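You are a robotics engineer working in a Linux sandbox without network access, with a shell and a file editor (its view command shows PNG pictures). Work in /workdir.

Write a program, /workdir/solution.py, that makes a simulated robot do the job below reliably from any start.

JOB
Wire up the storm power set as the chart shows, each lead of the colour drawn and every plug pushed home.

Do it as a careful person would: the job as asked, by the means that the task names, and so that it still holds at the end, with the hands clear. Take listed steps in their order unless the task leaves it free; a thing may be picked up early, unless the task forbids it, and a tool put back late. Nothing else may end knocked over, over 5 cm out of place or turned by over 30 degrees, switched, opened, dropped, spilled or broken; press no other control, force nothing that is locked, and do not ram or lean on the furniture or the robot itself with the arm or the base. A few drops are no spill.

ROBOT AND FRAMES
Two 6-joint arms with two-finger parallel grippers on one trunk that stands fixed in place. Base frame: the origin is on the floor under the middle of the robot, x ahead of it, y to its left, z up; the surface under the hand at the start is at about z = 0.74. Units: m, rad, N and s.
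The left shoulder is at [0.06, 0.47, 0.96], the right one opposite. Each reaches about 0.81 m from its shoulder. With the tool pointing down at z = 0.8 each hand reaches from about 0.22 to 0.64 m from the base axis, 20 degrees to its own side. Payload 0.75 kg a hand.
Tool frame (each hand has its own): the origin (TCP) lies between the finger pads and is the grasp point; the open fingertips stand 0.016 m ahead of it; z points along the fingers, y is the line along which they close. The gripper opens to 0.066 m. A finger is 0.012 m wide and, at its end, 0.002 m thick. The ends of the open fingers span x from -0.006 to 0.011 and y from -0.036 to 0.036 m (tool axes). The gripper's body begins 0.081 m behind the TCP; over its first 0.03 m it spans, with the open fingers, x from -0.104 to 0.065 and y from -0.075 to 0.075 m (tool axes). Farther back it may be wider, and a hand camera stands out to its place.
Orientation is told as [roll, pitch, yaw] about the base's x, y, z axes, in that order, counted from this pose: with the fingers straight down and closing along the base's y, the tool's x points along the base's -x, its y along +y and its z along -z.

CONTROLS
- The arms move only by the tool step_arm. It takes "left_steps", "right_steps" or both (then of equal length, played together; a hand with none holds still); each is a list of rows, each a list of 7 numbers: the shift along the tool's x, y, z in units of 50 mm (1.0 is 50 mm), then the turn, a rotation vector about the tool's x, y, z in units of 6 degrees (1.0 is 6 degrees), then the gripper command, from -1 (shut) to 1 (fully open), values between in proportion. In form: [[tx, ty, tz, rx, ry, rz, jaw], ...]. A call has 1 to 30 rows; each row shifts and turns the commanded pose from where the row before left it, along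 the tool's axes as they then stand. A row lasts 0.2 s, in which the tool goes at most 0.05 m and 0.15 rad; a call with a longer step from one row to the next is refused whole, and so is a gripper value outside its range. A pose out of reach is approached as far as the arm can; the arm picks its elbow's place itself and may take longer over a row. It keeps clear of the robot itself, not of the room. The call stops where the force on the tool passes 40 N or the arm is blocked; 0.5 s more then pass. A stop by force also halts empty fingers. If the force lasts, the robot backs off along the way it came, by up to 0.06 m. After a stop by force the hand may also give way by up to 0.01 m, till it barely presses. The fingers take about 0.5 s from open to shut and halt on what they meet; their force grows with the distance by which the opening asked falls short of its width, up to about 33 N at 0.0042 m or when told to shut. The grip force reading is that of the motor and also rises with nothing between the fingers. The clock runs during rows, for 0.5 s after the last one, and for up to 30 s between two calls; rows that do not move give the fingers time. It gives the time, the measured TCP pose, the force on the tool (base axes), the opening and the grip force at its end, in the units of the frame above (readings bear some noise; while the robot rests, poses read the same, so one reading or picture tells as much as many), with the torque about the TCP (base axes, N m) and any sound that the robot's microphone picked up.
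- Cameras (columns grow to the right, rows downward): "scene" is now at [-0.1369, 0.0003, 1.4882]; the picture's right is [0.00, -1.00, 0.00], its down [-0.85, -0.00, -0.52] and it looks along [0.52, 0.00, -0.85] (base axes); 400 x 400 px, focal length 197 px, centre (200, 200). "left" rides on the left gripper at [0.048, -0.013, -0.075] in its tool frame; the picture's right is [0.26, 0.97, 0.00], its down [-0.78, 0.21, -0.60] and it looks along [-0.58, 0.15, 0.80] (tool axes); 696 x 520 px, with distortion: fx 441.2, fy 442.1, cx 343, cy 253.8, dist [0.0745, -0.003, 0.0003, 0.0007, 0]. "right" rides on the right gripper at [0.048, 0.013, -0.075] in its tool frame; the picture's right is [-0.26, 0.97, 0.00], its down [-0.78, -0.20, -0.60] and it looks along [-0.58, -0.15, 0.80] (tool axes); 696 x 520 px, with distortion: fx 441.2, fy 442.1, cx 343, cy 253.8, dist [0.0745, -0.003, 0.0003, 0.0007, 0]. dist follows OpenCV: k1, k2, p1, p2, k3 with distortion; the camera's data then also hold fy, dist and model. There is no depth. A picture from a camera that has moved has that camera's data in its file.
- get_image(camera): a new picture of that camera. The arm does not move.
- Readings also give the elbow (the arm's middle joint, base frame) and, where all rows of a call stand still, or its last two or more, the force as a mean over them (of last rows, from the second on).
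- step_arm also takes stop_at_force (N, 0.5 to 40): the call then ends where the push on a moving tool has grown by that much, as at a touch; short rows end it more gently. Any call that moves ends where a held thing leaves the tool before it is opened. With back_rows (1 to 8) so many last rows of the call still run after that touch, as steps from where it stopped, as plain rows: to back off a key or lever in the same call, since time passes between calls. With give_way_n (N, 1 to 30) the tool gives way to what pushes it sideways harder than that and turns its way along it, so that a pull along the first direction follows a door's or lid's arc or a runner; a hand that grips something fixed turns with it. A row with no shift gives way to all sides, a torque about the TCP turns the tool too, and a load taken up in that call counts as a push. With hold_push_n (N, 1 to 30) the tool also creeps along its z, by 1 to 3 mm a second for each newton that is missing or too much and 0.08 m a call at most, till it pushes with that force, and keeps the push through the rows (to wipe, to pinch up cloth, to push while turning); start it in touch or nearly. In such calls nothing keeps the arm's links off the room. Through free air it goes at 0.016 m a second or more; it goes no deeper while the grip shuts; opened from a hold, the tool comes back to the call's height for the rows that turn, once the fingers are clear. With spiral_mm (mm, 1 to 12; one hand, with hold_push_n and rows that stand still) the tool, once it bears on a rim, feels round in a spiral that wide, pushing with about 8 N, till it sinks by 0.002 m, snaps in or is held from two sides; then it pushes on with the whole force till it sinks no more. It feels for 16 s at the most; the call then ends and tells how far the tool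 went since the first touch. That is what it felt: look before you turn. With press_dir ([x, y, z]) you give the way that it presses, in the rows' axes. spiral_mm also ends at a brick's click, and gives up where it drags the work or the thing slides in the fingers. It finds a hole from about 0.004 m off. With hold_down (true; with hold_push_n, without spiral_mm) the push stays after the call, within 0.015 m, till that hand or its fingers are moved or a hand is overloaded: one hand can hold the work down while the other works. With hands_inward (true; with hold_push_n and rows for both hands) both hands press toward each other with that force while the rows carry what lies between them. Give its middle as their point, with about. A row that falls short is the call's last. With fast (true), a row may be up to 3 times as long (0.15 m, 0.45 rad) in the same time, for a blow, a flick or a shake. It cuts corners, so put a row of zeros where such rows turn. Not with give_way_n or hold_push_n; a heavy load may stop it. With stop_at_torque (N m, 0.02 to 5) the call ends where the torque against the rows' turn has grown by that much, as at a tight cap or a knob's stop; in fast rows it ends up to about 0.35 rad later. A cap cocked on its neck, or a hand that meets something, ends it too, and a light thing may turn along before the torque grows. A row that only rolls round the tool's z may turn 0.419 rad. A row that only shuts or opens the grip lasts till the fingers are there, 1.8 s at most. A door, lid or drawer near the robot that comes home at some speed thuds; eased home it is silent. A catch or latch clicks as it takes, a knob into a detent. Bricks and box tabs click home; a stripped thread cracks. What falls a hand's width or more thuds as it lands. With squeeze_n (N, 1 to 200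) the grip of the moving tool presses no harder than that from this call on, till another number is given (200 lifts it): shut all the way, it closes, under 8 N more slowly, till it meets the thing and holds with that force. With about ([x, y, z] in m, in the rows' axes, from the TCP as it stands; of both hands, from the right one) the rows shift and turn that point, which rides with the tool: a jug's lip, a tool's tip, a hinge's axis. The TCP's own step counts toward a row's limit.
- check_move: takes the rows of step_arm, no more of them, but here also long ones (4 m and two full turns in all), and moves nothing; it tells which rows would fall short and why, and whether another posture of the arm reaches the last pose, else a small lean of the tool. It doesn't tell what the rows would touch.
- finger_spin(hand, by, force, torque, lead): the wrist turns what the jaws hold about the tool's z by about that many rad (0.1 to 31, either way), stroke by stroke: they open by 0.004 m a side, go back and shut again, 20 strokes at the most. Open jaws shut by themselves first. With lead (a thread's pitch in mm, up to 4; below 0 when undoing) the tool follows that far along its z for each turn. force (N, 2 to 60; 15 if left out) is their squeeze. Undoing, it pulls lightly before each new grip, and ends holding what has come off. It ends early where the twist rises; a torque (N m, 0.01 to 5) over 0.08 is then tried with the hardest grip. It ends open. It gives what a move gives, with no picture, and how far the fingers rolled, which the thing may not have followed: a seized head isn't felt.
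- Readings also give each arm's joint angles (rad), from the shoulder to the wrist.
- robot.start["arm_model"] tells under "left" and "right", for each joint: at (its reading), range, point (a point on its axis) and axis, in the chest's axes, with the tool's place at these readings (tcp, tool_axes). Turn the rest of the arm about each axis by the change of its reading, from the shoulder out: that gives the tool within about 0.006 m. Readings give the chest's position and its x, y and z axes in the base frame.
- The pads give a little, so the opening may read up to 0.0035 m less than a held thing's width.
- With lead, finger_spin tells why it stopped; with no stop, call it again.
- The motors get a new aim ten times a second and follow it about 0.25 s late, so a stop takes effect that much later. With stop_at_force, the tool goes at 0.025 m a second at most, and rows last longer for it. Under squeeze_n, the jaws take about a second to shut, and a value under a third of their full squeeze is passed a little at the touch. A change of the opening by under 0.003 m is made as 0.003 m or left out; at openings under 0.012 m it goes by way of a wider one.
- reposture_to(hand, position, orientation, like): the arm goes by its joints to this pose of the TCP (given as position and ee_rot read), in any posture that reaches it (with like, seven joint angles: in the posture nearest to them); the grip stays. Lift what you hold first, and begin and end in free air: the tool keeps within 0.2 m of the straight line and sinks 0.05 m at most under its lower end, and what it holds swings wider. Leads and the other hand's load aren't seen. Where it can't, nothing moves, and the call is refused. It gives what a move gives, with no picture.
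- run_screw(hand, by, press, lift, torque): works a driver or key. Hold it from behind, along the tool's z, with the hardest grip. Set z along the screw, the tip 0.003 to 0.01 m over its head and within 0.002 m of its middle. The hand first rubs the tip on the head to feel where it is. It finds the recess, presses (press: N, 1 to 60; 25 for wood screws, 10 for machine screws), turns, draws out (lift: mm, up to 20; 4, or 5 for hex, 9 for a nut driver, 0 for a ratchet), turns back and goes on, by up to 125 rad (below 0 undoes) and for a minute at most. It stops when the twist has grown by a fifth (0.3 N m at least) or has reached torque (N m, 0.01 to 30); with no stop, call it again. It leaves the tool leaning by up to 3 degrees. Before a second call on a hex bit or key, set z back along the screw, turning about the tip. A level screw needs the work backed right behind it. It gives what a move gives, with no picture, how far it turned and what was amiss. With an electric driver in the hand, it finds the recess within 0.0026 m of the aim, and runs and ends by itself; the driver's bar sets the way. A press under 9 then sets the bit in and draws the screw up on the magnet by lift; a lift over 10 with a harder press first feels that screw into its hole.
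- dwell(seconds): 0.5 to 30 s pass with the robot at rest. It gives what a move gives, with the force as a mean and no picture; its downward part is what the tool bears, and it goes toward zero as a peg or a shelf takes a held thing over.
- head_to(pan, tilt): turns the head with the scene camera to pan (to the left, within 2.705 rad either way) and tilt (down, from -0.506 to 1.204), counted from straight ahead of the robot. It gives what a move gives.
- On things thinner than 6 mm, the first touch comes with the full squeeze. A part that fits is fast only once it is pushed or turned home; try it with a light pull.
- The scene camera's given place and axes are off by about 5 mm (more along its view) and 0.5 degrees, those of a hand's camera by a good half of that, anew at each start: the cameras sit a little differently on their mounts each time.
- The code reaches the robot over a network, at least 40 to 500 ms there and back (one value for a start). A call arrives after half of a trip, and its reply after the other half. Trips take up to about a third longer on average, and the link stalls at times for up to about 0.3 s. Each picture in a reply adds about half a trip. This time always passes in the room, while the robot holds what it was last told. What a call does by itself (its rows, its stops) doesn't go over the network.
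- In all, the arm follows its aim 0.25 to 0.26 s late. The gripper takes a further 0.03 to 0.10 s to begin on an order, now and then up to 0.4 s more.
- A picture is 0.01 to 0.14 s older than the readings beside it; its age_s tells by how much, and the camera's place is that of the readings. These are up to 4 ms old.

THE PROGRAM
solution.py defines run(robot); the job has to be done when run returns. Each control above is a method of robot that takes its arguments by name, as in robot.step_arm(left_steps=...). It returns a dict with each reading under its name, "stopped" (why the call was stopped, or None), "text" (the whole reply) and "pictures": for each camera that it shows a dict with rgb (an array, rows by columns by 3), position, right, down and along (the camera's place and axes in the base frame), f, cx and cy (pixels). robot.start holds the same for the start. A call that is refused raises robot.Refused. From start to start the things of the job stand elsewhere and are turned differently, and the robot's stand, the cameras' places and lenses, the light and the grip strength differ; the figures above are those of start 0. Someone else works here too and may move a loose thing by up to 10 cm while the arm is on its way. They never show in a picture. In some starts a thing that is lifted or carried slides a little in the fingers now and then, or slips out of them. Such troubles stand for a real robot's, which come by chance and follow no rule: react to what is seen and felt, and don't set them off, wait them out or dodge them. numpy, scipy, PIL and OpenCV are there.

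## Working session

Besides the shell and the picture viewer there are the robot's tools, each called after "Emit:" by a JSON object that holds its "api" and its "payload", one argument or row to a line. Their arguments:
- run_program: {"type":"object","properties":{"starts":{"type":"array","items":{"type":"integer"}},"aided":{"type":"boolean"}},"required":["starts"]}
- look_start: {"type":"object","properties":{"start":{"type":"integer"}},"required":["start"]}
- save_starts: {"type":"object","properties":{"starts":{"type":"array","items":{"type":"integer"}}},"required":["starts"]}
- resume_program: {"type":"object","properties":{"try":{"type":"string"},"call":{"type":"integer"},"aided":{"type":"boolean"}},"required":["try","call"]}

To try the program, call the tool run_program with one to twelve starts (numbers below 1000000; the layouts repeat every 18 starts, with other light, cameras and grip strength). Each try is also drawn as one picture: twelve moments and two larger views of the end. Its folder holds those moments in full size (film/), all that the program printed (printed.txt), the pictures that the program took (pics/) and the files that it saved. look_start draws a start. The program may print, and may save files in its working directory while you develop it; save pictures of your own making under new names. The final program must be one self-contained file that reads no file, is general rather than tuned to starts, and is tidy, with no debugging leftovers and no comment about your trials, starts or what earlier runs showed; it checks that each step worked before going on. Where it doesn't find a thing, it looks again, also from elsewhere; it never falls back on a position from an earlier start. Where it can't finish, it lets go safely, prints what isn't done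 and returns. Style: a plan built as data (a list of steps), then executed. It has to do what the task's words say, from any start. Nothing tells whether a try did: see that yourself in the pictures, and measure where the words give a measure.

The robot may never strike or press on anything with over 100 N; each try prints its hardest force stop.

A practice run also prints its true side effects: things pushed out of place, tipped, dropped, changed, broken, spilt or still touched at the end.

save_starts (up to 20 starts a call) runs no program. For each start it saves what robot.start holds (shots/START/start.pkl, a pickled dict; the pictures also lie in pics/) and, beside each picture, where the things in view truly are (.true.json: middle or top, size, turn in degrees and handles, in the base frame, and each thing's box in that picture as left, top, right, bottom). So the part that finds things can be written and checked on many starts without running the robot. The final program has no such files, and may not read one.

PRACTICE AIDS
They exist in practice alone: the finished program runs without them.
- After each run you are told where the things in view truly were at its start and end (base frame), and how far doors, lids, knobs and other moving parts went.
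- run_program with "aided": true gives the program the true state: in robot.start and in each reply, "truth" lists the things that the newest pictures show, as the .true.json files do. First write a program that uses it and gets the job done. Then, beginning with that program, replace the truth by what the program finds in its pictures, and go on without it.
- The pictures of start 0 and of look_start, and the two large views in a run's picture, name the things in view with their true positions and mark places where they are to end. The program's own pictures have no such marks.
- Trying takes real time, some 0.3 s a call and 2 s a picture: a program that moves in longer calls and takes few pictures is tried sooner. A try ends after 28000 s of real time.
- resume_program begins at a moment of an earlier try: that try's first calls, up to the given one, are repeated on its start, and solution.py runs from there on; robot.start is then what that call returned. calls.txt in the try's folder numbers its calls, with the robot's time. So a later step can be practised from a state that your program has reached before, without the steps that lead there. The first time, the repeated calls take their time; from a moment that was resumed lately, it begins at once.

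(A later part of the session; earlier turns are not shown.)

```bash
cd /workdir && cat src/f_cell.py src/g_grasp.py
```

```text
# ---------------------------------------------------------------- the work place

def skin(box):
    """Points over the surface of a box."""
    spans = [np.linspace(a, b, int((b - a) / 0.014) + 2) for a, b in np.reshape(box, (3, 2))]
    points = grid(*spans).reshape(-1, 3)
    return points[np.any((points == box[0::2]) | (points == box[1::2]), axis=1)]


HAND_SKIN = np.vstack([skin(np.array(box)) for box in HAND_BOXES])
FINGER_SKIN = np.linspace(FINGER[:4], FINGER[4:] * [1.25, 1, 1], 7).reshape(-1, 3)
PLUG_SKIN = skin(np.array([-0.038, 0.016, -0.007, 0.007, -0.007, 0.007]))


def plug_box(name):
    """Box round the plug in a socket, as in DEVICES."""
    return [-0.04, 0, SOCKETS[name].y - 0.008, SOCKETS[name].y + 0.008, HALF_HEIGHT]


def fingers(points, width):
    return [(points + [0, width / 2, 0]) * [1, side, 1] for side in (-1, 1)]


class Cell:
    """The two arms before the row of devices: looking, keeping clear and getting about."""

    def __init__(self, robot):
        self.robot = robot
        self.hands = {name: Hand(robot, name) for name in ("left", "right")}
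        self.cal, self.greys, self.plugged = None, {}, set()

    def tool(self, hand):
        return self.cal.tool(hand.name, hand.q)

    def in_row(self, point):
        return carry(inverse(self.cal.row()), point)

    def joints(self, hand, T):
        """Joint readings for the tool pose T, if it lies well within the arm's range and off the robot's stand."""
        q = self.cal.joints(hand.name, T)
        if q is None or hand.chain.margin(q) < 0.08 or q[4] < 0.12 or not 0.3 < q[2] < 2.5:
            return None
        read = hand.chain.forward(q)
        height = read[2, 3] - TABLE_Z
        stand = 0.244 + 0.081 * read[0, 2] + 0.017 * abs(read[0, 1]) - 0.14 * height - max(height - 0.08, 0)
        return q if read[0, 3] > stand else None

    def clearance(self, T, width, but=None, held=None):
        """Least distance of the gripper from the devices and the plugs in them (but for one), and of
        its body from the table. The fingers and a held plug, whose place is better known, are allowed more."""
        boxes = np.vstack([DEVICES] + [plug_box(name) for name in self.plugged - {but}])
        load = [] if held is None else [carry(held.T, PLUG_SKIN)]
        points = carry(inverse(self.cal.row()) @ T, np.vstack([HAND_SKIN] + fingers(FINGER_SKIN, width) + load))
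        x, y, z = points.T[:, :, None]
        out = [np.maximum(boxes[:, 0] - x, x - boxes[:, 1]), np.maximum(boxes[:, 2] - y, y - boxes[:, 3]), z - boxes[:, 4]]
        apart = (norm(np.maximum(out, 0), axis=0) + np.minimum(np.max(out, 0), 0)).min(1)
        body = len(HAND_SKIN)
        return min(apart[:body].min(), apart[body:].min() + 0.005, z[:body].min() + SOCKET_HEIGHT)

    def line(self, hand, goal, q=None):
        """Joint path along which the tool goes straight to the goal."""
        q = hand.q if q is None else q
        start, path = self.cal.tool(hand.name, q), []
        way = gap(goal, start)
        for part in np.linspace(0, 1, int(max(norm(way[:3]) / 0.025, norm(way[3:]) / 0.1)) + 2)[1:]:
            q = self.joints(hand, blend(start, goal, part))
            path += [] if q is None else [q]
        if q is None:
            raise Trouble(f"out of the {hand.name} arm's reach")
        return path

    def travel(self, hand, goal):
        """Take the tool to a pose in free air, by a way that keeps clear of the devices and over the leads."""
        end = self.joints(hand, goal)
        if end is None:
            raise Trouble(f"out of the {hand.name} arm's reach")
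        start, width = self.tool(hand), max(hand.width, hand.opening)
        room = min(0.032, *(self.clearance(T, width, held=hand.held) for T in (start, goal))) - 0.002
        floor = min(start[2, 3], goal[2, 3], self.cal.table() + 0.09) - 0.006
        back, best = -self.cal.row()[:3, 0], None
        for away, up in ((0, 0), (0.03, 0.02), (0.06, 0.03), (0, 0.07), (0.1, 0.05), (0.06, 0.12), (0.14, 0.12)):
            for ends in ([start], [goal], [start, goal]) if up else ([],):
                stops = [self.joints(hand, shifted(T, away * back + [0, 0, up])) for T in ends]
                path = [q for q in stops if q is not None] + [end]
                poses = [self.cal.tool(hand.name, q) for a, b in zip([hand.q] + path, path)
                         for q in np.linspace(a, b, int(np.abs(b - a).max() / 0.12) + 4)]
                spare = min(min(self.clearance(T, width, held=hand.held) - room, T[2, 3] - floor) for T in poses)
                if spare >= 0:
                    return hand.follow(path)
                if best is None or spare > best[0]:
                    best = spare, path
        if best[0] + max(room, 0.004) < 0:
            raise Trouble(f"no clear way for the {hand.name} arm")
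        hand.follow(best[1])

    @staticmethod
    def rest_pose(hand):
        return tool_pose([0.27, 0.53 * hand.side, 0.99], yaw=0.2 * hand.side)

    def park(self, hand):
        if norm(self.tool(hand)[:3, 3] - self.rest_pose(hand)[:3, 3]) > 0.04:
            self.travel(hand, self.rest_pose(hand))
        if hand.adrift:
            hand.anchor(hand.chain.solve(self.rest_pose(hand)))

    def shift(self, hand, goal, learn=0.5, pace=0.6):
        """Take the tool straight to a pose nearby, gently."""
        hand.follow(self.line(hand, goal), pace, learn)

    def use(self, name):
        """The named hand, with the other one out of its way."""
        self.park(self.hands["right" if name == "left" else "left"])
        return self.hands[name]

    def look(self, hand):
        """A picture from the hand's camera, placed by the calibration, with the fingers masked."""
        view = View(self.robot.get_image(camera=hand.name)["pictures"][hand.name])
        view.hand, view.q, view.width = hand.name, hand.q, hand.width
        view.mount = inverse(hand.chain.forward(hand.q)) @ view.read
        self.place(view)
        for finger in fingers(FINGER, hand.width):
            view.hide(carry(view.tool, finger), 3)
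        self.mark_table(view)
        note("look", view=view, x=self.cal.x.copy(), row=self.cal.first_row)  #D
        return view

    def place(self, view):
        view.tool = self.cal.tool(view.hand, view.q)
        view.T = self.cal.camera(view.hand, view.q, view.mount)

    def table_grid(self, centre=None, reach=0.0, step=0.001):
        """Places before the devices at a lying plug's height: all of them, or those round a centre."""
        (x0, x1), (y0, y1) = TABLE_SPAN
        if centre is not None:
            x, y, _ = self.in_row(centre)
            x0, x1, y0, y1 = x - reach, x + reach, y - reach, y + reach
        places = grid(np.arange(x0, x1, step), np.arange(y0, y1, step), [HALF_HEIGHT - SOCKET_HEIGHT])
        return carry(self.cal.row(), places[:, :, 0])

    def mark_table(self, view):
        """Note which pixels the devices leave free, and the table's colour among them."""
        view.table = np.ones_like(view.free)
        for x0, x1, y0, y1, top in DEVICES:
            corners = grid([x0, x1], [y0, y1], [-SOCKET_HEIGHT, top]).reshape(-1, 3)
            view.table *= 1 - view.hull(carry(self.cal.row(), corners))
        for name in self.plugged:
            view.table *= 1 - view.hull(carry(self.cal.socket(name), PLUG_SKIN))
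        pixels = view.project(self.table_grid(step=0.004)[25:-15])
        values = sample(view.rgb, pixels)[sample(view.free * view.table, pixels) > 0.99]
        if len(values) > 200:
            self.greys[view.hand] = np.percentile(values, 55, axis=0).clip(20).astype(np.float32)
        view.grey = self.greys.get(view.hand, np.full(3, 140, np.float32))

    def sight_sockets(self, view, names, reach, depths=(0,)):
        """Measure those of the named sockets that the view shows, and calibrate on them. They are
        sought within reach of their expected places, and so much farther along the line of sight."""
        found = {}
        for name in names:
            guess = self.cal.socket(name)
            ray = guess[:3, 3] - view.T[:3, 3]
            if norm(ray) > 0.36 or not view.sees(carry(guess, grid([0], [-reach, 0, reach], [0]))).any():
                continue
            spots = [spot_socket(view, SOCKETS[name], shifted(guess, depth * ray / norm(ray)), reach) for depth in depths]
            guess, score = max(spots, key=lambda spot: spot[1])
            if score > 0.7 and view.sees(carry(guess, grid([0], [-0.01, 0.01], [-0.01, 0.01]))).all():
                fit = fit_socket(view, SOCKETS[name], guess, [0.02] * 3 + [0.1] * 2)
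                if fit and fit[2] > 0.9:
                    found[name] = fit[:2]
        if found:
            self.cal.add(view, found)
            self.place(view)
        note("sockets", found=found, x=self.cal.x.copy())  #D
        return found

    def facing(self, hand, point, distance, dip, yaw=0.0, roll=0.0):
        """Tool pose from which the camera sees the point between the fingers, looking down by dip."""
        ray = np.array([-0.64, 0, 0.77])
        R = tool_pose([0, 0, 0], np.pi / 2 - dip - np.arcsin(0.64), yaw + heading(self.cal.row()), roll)[:3, :3]
        return pose(point - R @ (distance * ray + [0.048, 0, -0.075]), R)

    def find_devices(self):
        """Park both arms and find the row in the scene picture."""
        for hand in self.hands.values():
            if self.cal is not None:
                self.park(hand)
            rest = hand.chain.solve(self.rest_pose(hand))
            hand.anchor(rest)
            if hand.adrift:
                hand.follow([rest])
        for pan, tilt in ((0, 0.95), (0, 0.75), (0.3, 0.9), (-0.3, 0.9)):
            self.robot.head_to(pan=pan, tilt=tilt)
            row = find_row(View(self.robot.get_image(camera="scene")["pictures"]["scene"]))
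            if row is not None:
                self.cal = Calibration({name: hand.chain for name, hand in self.hands.items()}, row)
                return
        raise Trouble("the charge controller is not in sight")

    def viewpoint(self, hand, y, distance, dip, yaw=0.0, roll=0.0, room=0.025):
        """A reachable pose like the one wished for, to look at the place y on the socket line."""
        point = carry(self.cal.row(), [0, y, 0])
        ahead = point - hand.chain.points[1]
        wish, easy = np.array([distance, dip, yaw, roll]), [distance + 0.04, 0.5, np.arctan2(ahead[1], ahead[0]), 0]
        for part in (0, 0.35, 0.7, 1):
            goal = self.facing(hand, point, *(wish + part * (easy - wish)))
            if self.joints(hand, goal) is not None and self.clearance(goal, hand.FULL) > room:
                return goal
        return None

    def calibrate(self, name):
        """Look at the sockets from several sides, beginning with those that have no twin."""
        hand, known = self.use(name), False
        for y, distance, dip, yaw, roll in ((0.02, 0.26, 0.6, -0.3, 0), (0.215, 0.22, 0.55, 0.3, 0),
                                            (0.385, 0.19, 0.7, 0, 0.25), (0.06, 0.2, 0.65, -0.8, 0),
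                                            (0.02, 0.19, 0.5, -0.1, -0.3)):
            side = hand.side
            goal = self.viewpoint(hand, y * side, distance, dip, yaw * side, roll * side, 0.025 if known else 0.06)
            if goal is not None:
                self.travel(hand, goal)
                view = self.look(hand)
                known = known or bool(self.sight_sockets(view, ["lamp", "LAMP", "FAN", "fan"], 0.06, np.arange(-3, 4) * 0.02))
                if known:
                    self.sight_sockets(view, SOCKETS, 0.025)
        if not known:
            raise Trouble(f"the {name} camera doesn't find the sockets")


# ---------------------------------------------------------------- choosing a grasp

# The hand's tilt toward the pin, its lean sideways and its turn from the pin's heading.
Grasp = namedtuple("Grasp", "hand tilt lean turn")
TILTS = (0.35, 0.43, 0.27, 0.5, 0.2, 0.57, 0.12, 0.64)
HOVER = pose([0, 0, -0.08])
RELAY_COST = {"banana": 2.0, "barrel": 2.0, "usb": 3.0}


def grip_pose(tilt, lean=0.0, turn=0.0, width=2 * HALF_HEIGHT):
    """Pose of the tool in the axes of a lying plug, with the fingertips just over the table."""
    T = tool_pose(BODY_MIDDLE - [0.001, 0, 0], tilt, turn, lean)
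    tips = grid([-0.006, 0.006], [-width / 2, width / 2], [0.016]).reshape(-1, 3) @ T[:3, :3].T
    return T @ pose([0, 0, (HALF_HEIGHT - 0.0005 + tips[:, 2].min()) / -T[2, 2]])


def opening_for(kind):
    return 2 * KINDS[kind].half_width + 0.016


def kinds_gripped(colour, width):
    """The kinds of plug of that colour whose sides leave the fingers at that opening."""
    return [kind for kind in KINDS_OF[colour] if -0.0027 < width - 2 * KINDS[kind].half_width < 0]


def cheapest(*options):
    return min(options, key=lambda option: option[0])


class Planner(Cell):
    """Which hand is to hold a plug in which way. Options are rated by a cost; inf if impossible."""

    def strain(self, hand, poses, width, but=None):
        """Cost of the tool's poses near the limits of the arm and near the devices."""
        cost = 0.0
        for T in poses:
            q = self.joints(hand, T)
            if q is None:
                return np.inf
            cost = max(cost, 2 * max(0.6 - q[2], 0) + 3 * max(0.3 - q[4], 0))
        room = min(self.clearance(T, width, but) for T in poses)
        return cost + 100 * max(0.009 - room, 0) if room > 0.003 else np.inf

    def grasp_cost(self, grasp, T, kind):
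        tool = lying_flat(T) @ grip_pose(*grasp[1:])
        askew = 2 * abs(grasp.lean) + 4 * grasp.lean ** 2 + 2.5 * abs(np.sin(grasp.turn))
        return askew + self.strain(grasp.hand, [tool, tool @ HOVER], opening_for(kind))

    def best_roll(self, hand, held, name):
        """Cost and roll about the pin with which a plug, held so in the tool's axes, best goes in."""
        kind, best = SOCKETS[name].kind, (np.inf, 0.0)
        for roll in (0,) if kind == "usb" else (0, 0.15, -0.15, 0.3, -0.3, 0.45, -0.45, 0.6, -0.6):
            if 1.5 * abs(roll) < best[0]:
                poses = [self.cal.socket(name) @ pose(place, turned(roll)) @ inverse(held)
                         for place in ([0, 0, 0], [-0.055, 0, 0], [-0.065, 0, 0.04])]
                cost = 1.5 * abs(roll) + self.strain(hand, poses, 2 * KINDS[kind].half_width + 0.008, name)
                best = cheapest(best, (cost, roll))
        return best

    def holds(self, name):
        """The hands and tilts with which the socket can be served, with their costs."""
        options = [(2 * abs(tilt - TILTS[0]) + self.best_roll(hand, inverse(grip_pose(tilt)), name)[0], hand, tilt)
                   for hand in self.hands.values() for tilt in TILTS]
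        return sorted((option for option in options if option[0] < np.inf), key=lambda option: option[0])

    def best_lean(self, hand, tilt, turn, T, kind, limit=np.inf):
        """Cost and grasp, with the lean and the slight turn that suit a plug lying at T best."""
        best = limit, None
        for skew in (0, 0.3, -0.3):
            for lean in (0, 0.1, -0.1, 0.2, -0.2, 0.3, -0.3, 0.45, -0.45):
                if 2 * abs(lean) + 4 * lean ** 2 + 2.5 * abs(np.sin(skew)) < best[0]:
                    grasp = Grasp(hand, tilt, lean, turn + skew)
                    best = cheapest(best, (self.grasp_cost(grasp, T, kind), grasp))
        return best if best[1] else (np.inf, None)

    def direct_grasp(self, T, kind, holds, limit=np.inf):
        """Cost and grasp for a plug lying at T that serves to plug it in."""
        best = np.inf, None
        for cost, hand, tilt in holds:
            more, grasp = self.best_lean(hand, tilt, 0.0, T, kind, min(best[0], limit) - cost)
            best = cheapest(best, (cost + more, grasp))
        return best

    def best_place(self, grasp, kind, places, limit=np.inf, leans=(0, 0.2, -0.2)):
        """Cost, pose and grasp for laying a plug, held by the grasp, at one of the rated places."""
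        best = limit, None, None
        for cost, T in places:
            for lean in leans:
                if cost + 2 * abs(lean) + 4 * lean ** 2 < best[0]:
                    held = Grasp(grasp.hand, grasp.tilt, lean, np.pi * round(grasp.turn / np.pi))
                    best = cheapest(best, (cost + self.grasp_cost(held, T, kind), T, held))
        return best if best[2] else (np.inf, None, None)

    def relay_grasp(self, T, kind, places):
        """Cost and grasp for a plug lying at T that serves to lay it down at one of the places."""
        best = np.inf, None
        for turn in (0, np.pi):
            for tilt in (0.2, 0.0, 0.4, -0.2, 0.6):
                for hand in self.hands.values():
                    cost, grasp = self.best_lean(hand, tilt, turn, T, kind, best[0])
                    if grasp:
                        cost += 0.3 * abs(tilt - 0.2) + 0.1 * turn
                        best = cheapest(best, (cost + self.best_place(grasp, kind, places, best[0] - cost)[0], grasp))
        return best
```

```bash
cd /workdir && cat src/h_fetch.py
```

```text
# ---------------------------------------------------------------- finding, picking up and laying down

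class Finder(Planner):
    """Keeps track of the loose plugs, and of the places where taking one has failed."""

    def __init__(self, robot):
        super().__init__(robot)
        self.loose, self.last_seen = [], {}
        self.failures, self.at_work = [], np.zeros(3)

    def open_ends(self, lead):
        return [name for name in lead.ends if name not in self.plugged]

    def span(self, lead, point):
        """How far the point is from the lead's end that is plugged in."""
        return max([norm(point - self.cal.socket(end)[:3, 3]) for end in lead.ends if end in self.plugged], default=0)

    def socket_for(self, lead, kind, wish):
        """The lead's open socket that takes this kind of plug; the wished one if that does."""
        names = [name for name in self.open_ends(lead) if SOCKETS[name].kind == kind]
        return names[0] if names and wish not in names else wish

    def owner(self, plug):
        """The lead of the plug's colour; of two, the one on whose side it lies, and rather an unfinished one."""
        y = self.in_row(middle(plug))[1]
        return max((lead for lead in LEADS if lead.colour == plug.colour),
                   key=lambda lead: y * lead.side + 0.24 * bool(self.open_ends(lead)))

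    def failures_at(self, plug):
        return sum(norm(point - middle(plug)) < 0.02 for point in self.failures)

    def merit(self, plug):
        return plug.score - 0.07 * self.failures_at(plug)

    def plugs_of(self, lead):
        own = [plug for plug in self.loose if self.owner(plug) == lead and self.span(lead, middle(plug)) < LEAD_SPAN + 0.1]
        return sorted(own, key=self.merit, reverse=True)[:len(self.open_ends(lead))]

    def remember(self, plugs):
        """Add the plugs to the known ones, keeping the better of two sightings of the same."""
        for plug in plugs:
            same = [p for p in self.loose if p.colour == plug.colour and norm(middle(p) - middle(plug)) < 0.02]
            if all(p.score < plug.score for p in same):
                self.forget(plug.colour, middle(plug), 0.02)
                self.loose.append(plug)
            if plug.score > 0.75:
                self.last_seen[self.owner(plug)] = middle(plug)

    def forget(self, colour, centre, reach):
        self.loose = [p for p in self.loose if p.colour != colour or norm(middle(p) - centre) > reach]

    def nearer_hand(self, y):
        return self.hands["left" if y + self.cal.row()[1, 3] > 0 else "right"]

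    def overview(self, hand, y, colours, turn=0.0):
        """Look down on the table near y along the row, and note the plugs of these colours. Gives the picture."""
        for x, height in ((-0.27, 0.19), (-0.22, 0.19), (-0.17, 0.17), (-0.2, 0.13)):
            goal = self.cal.row() @ tool_pose([x, y, height - SOCKET_HEIGHT], -0.05, turn)
            if self.joints(hand, goal) is not None and self.clearance(goal, hand.FULL) > 0.02:
                hand.opening = hand.FULL
                self.travel(self.use(hand.name), goal)
                view = self.look(hand)
                self.sight_sockets(view, set(SOCKETS) - self.plugged, 0.015)
                for colour in colours:
                    found = find_plugs(view, colour, self.table_grid())
                    note("found", colour=colour, plugs=[tuple(p) for p in found])  #D
                    self.remember(found)
                return view
        return None

    def survey(self, name):
        hand = self.hands[name]
        for y in (-0.06, 0.11, 0.28, 0.45):
            self.overview(hand, y * hand.side, KINDS_OF)

    def search(self, lead):
        """Look for a loose plug of the lead, from near its last known place outward."""
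        self.at_work = self.last_seen.get(lead, self.cal.socket(lead.ends[1])[:3, 3])
        for turn in (0, 0.7, -0.7):
            for away in (0, 0.15, -0.15, 0.3, -0.3):
                y = np.clip(self.in_row(self.at_work)[1] + away, -0.5, 0.5)
                self.overview(self.nearer_hand(y), y, [lead.colour], turn)
                say("search", lead.ends, turn, away, ["%.2f" % self.merit(p) for p in self.plugs_of(lead)])  #D
                if any(self.merit(plug) > (0.62 if turn == 0 else 0.5) for plug in self.plugs_of(lead)):
                    return
        if not self.plugs_of(lead):
            raise Stuck(f"no loose {lead.colour} plug in sight")

    def cover(self, lead, plug):
        """How far the plug lies inside the bow that the lead makes once it is plugged in."""
        x, y, _ = self.in_row(middle(plug))
        a, b = (SOCKETS[name].y for name in lead.ends)
        return np.clip(1.2 - np.hypot(x / (0.29 - 0.45 * abs(a - b)), (2 * y - a - b) / (abs(a - b) + 0.06)), 0, 0.4)

    def lead_order(self):
        """The order in which the finished leads come to lie least on the plugs of the others."""
        plugs = {lead: self.plugs_of(lead) for lead in LEADS}
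        covers = {(a, b): sum(self.cover(a, plug) for plug in plugs[b]) for a, b in permutations(LEADS, 2)}
        return min(permutations(LEADS), key=lambda order: sum(covers[pair] for pair in combinations(order, 2)))


class Fetcher(Finder):
    """Gets a loose plug into a hand, or back onto the table."""

    def choose(self, lead):
        """The lead's plug to go on with, and its socket. The outer socket is served first and, unless that
        is much harder, with the plug nearer the devices, so that the lead doesn't cross itself."""
        if not any(self.merit(plug) > 0.6 for plug in self.plugs_of(lead)):
            self.search(lead)
        plugs, names = self.plugs_of(lead), self.open_ends(lead)[::-1]
        plugs = [plug for plug in plugs if plug.score > plugs[0].score - 0.2]
        plugs.sort(key=lambda plug: -self.in_row(middle(plug))[0])
        holds = {name: self.holds(name) for name in names}

        def rated(order):
            pairs = [(plug, self.socket_for(lead, plug.kind, name)) for plug, name in zip(plugs, order)]
            return [(min(self.direct_grasp(plug.T, SOCKETS[name].kind, holds[name], 4)[0], 4), plug, name)
                    for plug, name in pairs]

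        straight, crossed = rated(names), rated(names[::-1])
        pairs = crossed[::-1] if sum(o[0] for o in crossed) + 1.5 < sum(o[0] for o in straight) else straight
        say("choose", [("%.2f %.1f" % (p.score, c), p.kind, (self.in_row(middle(p))[:2] * 1e3).round(), n) for c, p, n in pairs])  #D
        plug = min((option[1] for option in pairs), key=self.failures_at)
        return plug, self.socket_for(lead, plug.kind, names[0])

    def places_for(self, lead, plug, name=None):
        """Free places for laying the plug down, with their costs, the best first. They keep off the line of the
        lead's other plug, since a lead that is doubled up rolls its plugs over. If a socket is named, they are
        places from which the plug can be taken for that one, even if its lead swings it aside."""
        others = [middle(p) for p in self.loose if norm(middle(p) - middle(plug)) > 0.012]
        others += [carry(self.cal.socket(end), [-0.05, 0, HALF_HEIGHT - SOCKET_HEIGHT]) for end in self.plugged]
        mates = [p for p in self.plugs_of(lead) if norm(middle(p) - middle(plug)) > 0.012]
        places = grid([-0.08, -0.11, -0.15, -0.19], np.arange(-0.44, 0.45, 0.04), [HALF_HEIGHT - SOCKET_HEIGHT])
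        options = []
        for place in places.reshape(-1, 3):
            point = carry(self.cal.row(), place)
            if self.span(lead, point) < LEAD_SPAN and place[1] * lead.side >= 0.05 * abs(lead.side):
                cost = 60 * max([0.06 - norm(other - point) for other in others] + [0]) + 4 * norm(point - middle(plug))
                for mate in mates:
                    before, after = carry(inverse(mate.T), [middle(plug), point])[:, 1]
                    cost += 60 * max(0.05 - abs(after), 0) + 0.7 * (before * after < 0)
                options += [(cost + 0.5 * abs(turn), lying_at(point, heading(plug.T) + turn))
                            for turn in (0, 0.5, -0.5, 1, -1, 1.7, -1.7, 2.5, -2.5)]
        options.sort(key=lambda option: option[0])
        if name is None:
            return options[:200]
        holds = self.holds(name)
        grasps = {hand: Grasp(hand, tilt, 0, 0) for cost, hand, tilt in holds[::-1] if cost < holds[0][0] + 1.5}.values()
        swings = [np.eye(4)] + [pose([0.025, 0, 0], turned(yaw=yaw)) for yaw in (0.6, -0.6)]
        rated, best = [], np.inf
        for cost, T in options:
            for weight, swing in zip((2, 0.4, 0.4), swings):
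                if cost < best + 1.2:
                    cost += weight * min([self.grasp_cost(grasp, T @ swing, plug.kind) for grasp in grasps] + [3])
            if cost < best + 1.2:
                best = min(best, cost)
                rated.append((cost, T))
        return sorted(((cost - best, T) for cost, T in rated), key=lambda option: option[0])[:40]

    def grasp_for(self, lead, plug, name):
        """A grasp that serves to plug the plug in, or, if that is too awkward, to lay it down better."""
        holds = self.holds(name)
        if not holds:
            raise Trouble(f"no hand reaches {name}")
        cost, grasp = self.direct_grasp(plug.T, plug.kind, holds)
        detour = holds[0][0] + RELAY_COST[plug.kind]
        if cost > detour:
            more, relay = self.relay_grasp(plug.T, plug.kind, self.places_for(lead, plug, name))
            say("direct %.2f relay %.2f" % (cost, detour + more))  #D
            grasp = relay if detour + more < cost else grasp
        if grasp is None:
            raise Stuck(f"the {plug.colour} plug lies out of reach")
        return grasp

    def hemmed_in(self, plug):
        """Whether the plug lies under others that are plugged in, or has withstood two tries where it lies."""
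        (x, y, _), failures = self.in_row(middle(plug)), self.failures_at(plug)
        under = x > -0.042 and any(abs(y - SOCKETS[name].y) < 0.025 for name in self.plugged)
        return failures % 4 == 2 or under and failures == 0

    def close_in(self, lead, plug, name, felt):
        """Bring a hand over the plug and measure it from there. Gives the grasp, the plug, its socket and the picture."""
        grasp = None
        for _ in range(5):
            plug = plug._replace(kind=SOCKETS[name].kind)
            self.at_work = self.last_seen[lead] = middle(plug)
            if self.hemmed_in(plug):
                raise Stuck(f"the {plug.colour} plug is hemmed in")
            grasp = grasp or self.grasp_for(lead, plug, name)
            hand = self.use(grasp.hand.name)
            hand.opening = hand.FULL
            self.travel(hand, lying_flat(plug.T) @ grip_pose(*grasp[1:]) @ HOVER)
            view = self.look(hand)
            found = find_plugs(view, plug.colour, self.table_grid(middle(plug), 0.1), [plug])
            note("found", colour=plug.colour, plugs=[tuple(p) for p in found], wanted=tuple(plug))  #D
            self.forget(plug.colour, middle(plug), 0.03)
            self.remember(found)
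            found = [p for p in found if self.owner(p) == lead]
            if not found:
                raise Trouble(f"the {plug.colour} plug isn't where it was")
            seen = min(found, key=lambda p: norm(middle(p) - middle(plug)) - 0.1 * p.score + 0.025 * (p.kind != plug.kind))
            moved, turn = norm(middle(seen) - middle(plug)), abs(wrap(heading(seen.T) - heading(plug.T)))
            socket = name if felt and moved < 0.03 else self.socket_for(lead, seen.kind, name)
            say("near", hand.name, np.round(grasp[1:], 2), seen.kind, "%.2f moved %.0f turn %.2f" % (seen.score, moved * 1e3, turn), self.in_row(middle(seen)) * 1e3, np.degrees(heading(seen.T)).round())  #D
            if socket == name and moved < 0.015 and turn < 0.25 and self.grasp_cost(grasp, seen.T, plug.kind) < np.inf:
                return grasp, seen._replace(kind=plug.kind), name, view
            grasp, plug, name = None, seen, socket
        raise Trouble(f"the {plug.colour} plug doesn't keep its place")

    def on_table(self, T):
        """The pose of a plug that lies flat at the place of T."""
        return shifted(lying_flat(T), [0, 0, self.cal.table() + HALF_HEIGHT - carry(T, BODY_MIDDLE)[2]])

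    def grip_at(self, grasp, plug):
        return self.on_table(plug.T) @ grip_pose(*grasp[1:])

    def lower(self, hand, goal, opening=None):
        """Come down on a pose along the fingers. The first stages teach the joints' lag; after them,
        just above a plug's height, the fingers may be set to an opening."""
        for back, learn in ((0.036, 0.8), (0.025, 0.6), (0.017, 0.5)):
            self.shift(hand, goal @ pose([0, 0, -back]), learn)
        if opening:
            hand.grip(opening)
        self.shift(hand, goal, 0, pace=0.13)
        say("  lower", gap(self.tool(hand), goal)[:3] * 1e3, hand.force)  #D

    def landing(self, grasp, plug, taken):
        """How far along a crowded plug the fingers best come down; after failures there, the next best."""
        options = [(crowding(taken, plug, along, 0.005) + 2 * crowding(taken, plug, along, 0) + 1500 * abs(along), along)
                   for along in np.arange(-3, 4) * 0.008
                   if along == 0 or self.grasp_cost(grasp, plug.T @ pose([along, 0, 0]), plug.kind) < np.inf]
        say("  landings", [(round(a * 1e3), round(c)) for c, a in options])  #D
        return sorted(options)[self.failures_at(plug) // 2 % len(options)][1]

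    def work_in(self, grasp, plug, goal, taken, along):
        """Get the fingers round a crowded plug. They come down shut, so that no lead gets between them, part
        just over the plug, go down beside it with as much room as the leads leave and comb along it to their place."""
        hand = grasp.hand
        width = 2 * KINDS[plug.kind].half_width + 0.012 * abs(np.sin(grasp.turn)) + 0.008 * abs(np.sin(grasp.lean))
        start = shifted(goal, along * lying_flat(plug.T)[:3, 0])
        room = min((0.005, 0.0085, 0.012), key=lambda room: crowding(taken, plug, along, room / 2 + 0.003) - 2500 * room)
        say("  room", room)  #D
        hand.grip(0.002)
        self.lower(hand, start, width + room)
        on_top = self.tool(hand)[2, 3] > start[2, 3] + 0.006 + 0.005 * abs(grasp.lean)
        if on_top or along and room == 0.005:
            hand.grip(width + room + (0.009 if on_top else 0.0035))
        for T in [start] * int(on_top) + [goal] * bool(along):
            self.shift(hand, T, 0, pace=0.3)

    def lean_to(self, grasp, plug, lean):
        """Swing the hand round a lying plug, as far toward that lean as it can. Gives the grasp."""
        for askew in (grasp._replace(lean=lean * part) for part in (1, 0.8, 0.6)):
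            if self.grasp_cost(askew, plug.T, plug.kind) < np.inf:
                self.shift(grasp.hand, shifted(self.grip_at(askew, plug), [0, 0, 0.005 * abs(askew.lean)]), 0)
                return askew
        return grasp

    def close_on(self, grasp, plug):
        """Shut the fingers gently. If they stay too far apart, raise them a little, so that a lead caught
        beside the plug slips out. Then grip hard, unless they are still much too far apart."""
        hand = grasp.hand
        hand.grip(hand.LIGHT, squeeze_n=10)
        say("gentle %.1f" % (hand.width * 1e3), hand.reply[hand.name + "_finger_force"], grasp.lean)  #D
        if hand.width > 2 * KINDS[plug.kind].half_width + 0.0005:
            self.shift(hand, self.grip_at(grasp, plug) @ pose([0, 0, -0.006]), 0)
            say("lifted %.1f" % (hand.width * 1e3))  #D
        if hand.width < 0.0175:
            hand.grip(hand.TIGHT, squeeze_n=200)

    def square_up(self, grasp, plug):
        """Close anew on a plug that lies on an edge, from one side and then the other, till the fingers
        meet its faces. Gives the grasp."""
        hand = grasp.hand
        for lean in (0.5, -0.5):
            if 0.0125 < hand.width < 0.021 and not kinds_gripped(plug.colour, hand.width):
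                say("square up %.1f" % (hand.width * 1e3))  #D
                hand.grip(0.024)
                grasp = self.lean_to(grasp, plug, lean)
                self.close_on(grasp, plug)
        return grasp

    def drag(self, grasp, plug, taken):
        """Pull whatever the fingers have closed on to the plug's freer side, so that it comes to lie anew."""
        free = -1 if np.sum(taken * AROUND[..., 1] * (norm(AROUND, axis=-1) < 0.03)) > 0 else 1
        for side, lean in product((free, -free), (0.3, -0.3, 0)):
            T, askew = self.on_table(plug.T) @ pose([-0.01, 0.025 * side, 0]), grasp._replace(lean=grasp.lean + lean)
            if self.grasp_cost(askew, T, plug.kind) < np.inf:
                self.remember([plug._replace(T=T)])
                self.at_work = carry(T, BODY_MIDDLE)
                return self.shift(grasp.hand, shifted(T @ grip_pose(*askew[1:]), [0, 0, 0.003]), 0)
        self.remember([plug])

    def pick(self, grasp, plug, view):
        """Grip the lying plug and lift it, from under a lead if one lies on its front. Its width in the
        fingers tells its kind."""
        hand, taken, goal = grasp.hand, clutter(view, plug), self.grip_at(grasp, plug)
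        crowded = crowding(taken, plug, 0, 0.012) + crowding(taken, plug, 0.016, 0.005) > 15 or self.failures_at(plug) > 0
        along = self.landing(grasp, plug, taken) if crowded else 0
        say("  crowded", crowded, along, crowding(taken, plug, 0, 0.012), crowding(taken, plug, 0.016, 0.005))  #D
        if crowded:
            self.work_in(grasp, plug, goal, taken, along)
        else:
            hand.grip(opening_for(plug.kind))
            self.lower(hand, goal)
        say("down", gap(self.tool(hand), goal) * 1e3, hand.force)  #D
        self.close_on(grasp, plug)
        grasp = self.square_up(grasp, plug)
        goal, kinds = self.grip_at(grasp, plug), kinds_gripped(plug.colour, hand.width)
        say("width %.1f" % (hand.width * 1e3), kinds, hand.reply[hand.name + "_finger_force"])  #D
        self.forget(plug.colour, middle(plug), 0.015)
        if not kinds:
            self.look(hand)  #D
            if hand.holds_plug():
                self.drag(grasp, plug, taken)
            raise Trouble(f"the fingers didn't close on the {plug.colour} plug alone")
        hand.grasp = grasp._replace(turn=np.pi * round(grasp.turn / np.pi))
        hand.held = plug._replace(kind=kinds[0], T=inverse(grip_pose(grasp.tilt, 0, hand.grasp.turn)))
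        drawn = shifted(goal, [0, 0, 0.005] - 0.025 * lying_flat(plug.T)[:3, 0])
        if along <= 0 and crowding(taken, plug, along + 0.018, 0.003) > 15 and self.strain(hand, [drawn, drawn @ HOVER], hand.width) < np.inf:
            say("  draw back")  #D
            goal = drawn
            self.shift(hand, goal, 0)
        self.shift(hand, goal @ HOVER)
        self.check_grip(hand)

    def is_tail(self, lead, point, piece):
        """Whether the piece of lead lies right behind a plug that is known to be at the point."""
        poses = [inverse(plug.T) @ piece for plug in self.plugs_of(lead) if norm(middle(plug) - point) < 0.02]
        return any(norm(carry(T, BODY_MIDDLE) * [0.3, 1, 0] + [0.021, 0, 0]) < 0.014 and abs(T[1, 0]) < 0.5 for T in poses)

    def best_pull(self, lead, point, pieces):
        """The grasp, the piece of lead and the pull that best draw a plug from the point into the open,
        without straining the lead's other end. A lead that is folded back to that end is drawn sideways,
        since it springs back from a pull along it."""
        options, best, folded = [], (np.inf, None), 0 < self.span(lead, point) < 0.13
        for T in pieces:
            place, tail = carry(T, BODY_MIDDLE), self.is_tail(lead, point, T)
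            for way in (turned(yaw=yaw)[:, 0] for yaw in np.arange(12) * np.pi / 6):
                end, apart = place + 0.09 * way, norm(place - point)
                own_side = min(self.in_row([place, end])[:, 1] * lead.side) >= 0
                if own_side and (folded and tail or self.span(lead, end) < self.span(lead, place) + 0.02):
                    cost = 20 * abs(apart - 0.07) + 12 * abs(self.in_row(end + (point - place) / 2)[0] + 0.15) + (not tail)
                    options.append((cost + abs(way @ (place - point) / apart - (0.3 if folded else 1)), T, end - place))
        for cost, T, pull in sorted(options, key=lambda option: option[0])[:400]:
            for grasp in (Grasp(hand, 0.1, 0, 0) for hand in self.hands.values() if cost < best[0]):
                more = sum(self.grasp_cost(grasp, shifted(T, by), "banana") for by in (0, pull))
                best = cheapest(best, (cost + more, (grasp, T, pull)))
        if best[1] is None:
            raise Trouble(f"no free piece of the {lead.colour} lead in sight")
        return best[1]

    def tug(self, lead, point):
        """Draw a plug that is stuck near the point into the open by its lead, held lightly so that it slides if it snags."""
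        ys = np.clip(self.in_row(point)[1] + np.array([0, 0.1, -0.1]), -0.5, 0.5)
        views = filter(None, [self.overview(self.nearer_hand(y), y, []) for y in ys])
        pieces = [T for view in views for T in stretches(view, lead.colour, self.table_grid(point, 0.17))]
        grasp, T, pull = self.best_pull(lead, point, pieces)
        say("tug", grasp.hand.name, self.in_row(point) * 1e3, self.in_row(carry(T, BODY_MIDDLE)) * 1e3, np.degrees(heading(T)).round(), pull * 1e3)  #D
        hand = self.use(grasp.hand.name)
        self.travel(hand, T @ grip_pose(*grasp[1:]) @ HOVER)
        pieces = stretches(self.look(hand), lead.colour, self.table_grid(carry(T, BODY_MIDDLE), 0.05))
        pieces = [piece for piece in pieces if self.grasp_cost(grasp, piece, "banana") < np.inf]
        T = min(pieces, key=lambda piece: norm(gap(piece, T) * [1, 1, 1, 0, 0, 0.03]), default=T)
        goal = T @ grip_pose(*grasp[1:])
        hand.grip(0.018)
        self.lower(hand, shifted(goal, [0, 0, -0.001]))
        hand.grip(0.002, squeeze_n=10)
        say("  cord", len(pieces), self.in_row(carry(T, BODY_MIDDLE)) * 1e3, np.degrees(heading(T)).round(), "%.1f" % (hand.width * 1e3), hand.reply[hand.name + "_finger_force"])  #D
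        self.forget(lead.colour, point, 0.1)
        self.last_seen[lead] = point + pull
        for by in (0, pull):
            self.shift(hand, shifted(goal, by + np.array([0, 0, 0.008])), 0, pace=0.25)
        say("  tugged %.1f" % (hand.width * 1e3), hand.force)  #D
        self.look(hand)  #D
        self.let_go(hand)

    @staticmethod
    def check_grip(hand):
        if not hand.holds_plug():
            raise Trouble(f"the {hand.held.colour} plug slipped out of the fingers")

    def lay_down(self, hand, lead, name=None):
        """Lay the held plug on the table: if a socket is named, so that it can be taken for that one."""
        plug, T = hand.held._replace(T=self.tool(hand) @ hand.held.T, score=0.8), None
        for wish, leans in ((name, (0, 0.2, -0.2)), (None, (0, 0.2, -0.2, 0.4, -0.4))):
            if T is None:
                _, T, grasp = self.best_place(hand.grasp, plug.kind, self.places_for(lead, plug, wish), leans=leans)
        if T is None:
            raise Trouble(f"no place to lay the {lead.colour} plug down")
        say("lay down", self.in_row(carry(T, BODY_MIDDLE)) * 1e3, np.degrees(heading(T)).round(), grasp[1:])  #D
        goal, plug = T @ grip_pose(*grasp[1:]), plug._replace(T=T)
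        self.travel(hand, goal @ HOVER)
        self.check_grip(hand)
        self.lower(hand, shifted(goal, [0, 0, 0.001]))
        self.let_go(hand)
        self.remember([plug])
        return plug

    def let_go(self, hand):
        """Open a little and draw the fingers back."""
        hand.grasp = hand.held = None
        hand.grip(max(hand.opening, hand.width + 0.013, 0.025))
        self.withdraw(hand)

    def withdraw(self, hand):
        """Move the tool back along its fingers or else upward, as far as the arm allows."""
        now = self.tool(hand)
        for goal in (now @ HOVER, shifted(now, [0, 0, 0.07]), shifted(now, [0.02, 0, 0.05]), now @ pose([0, 0, -0.04])):
            if self.joints(hand, goal) is not None:
                return self.shift(hand, goal)
```

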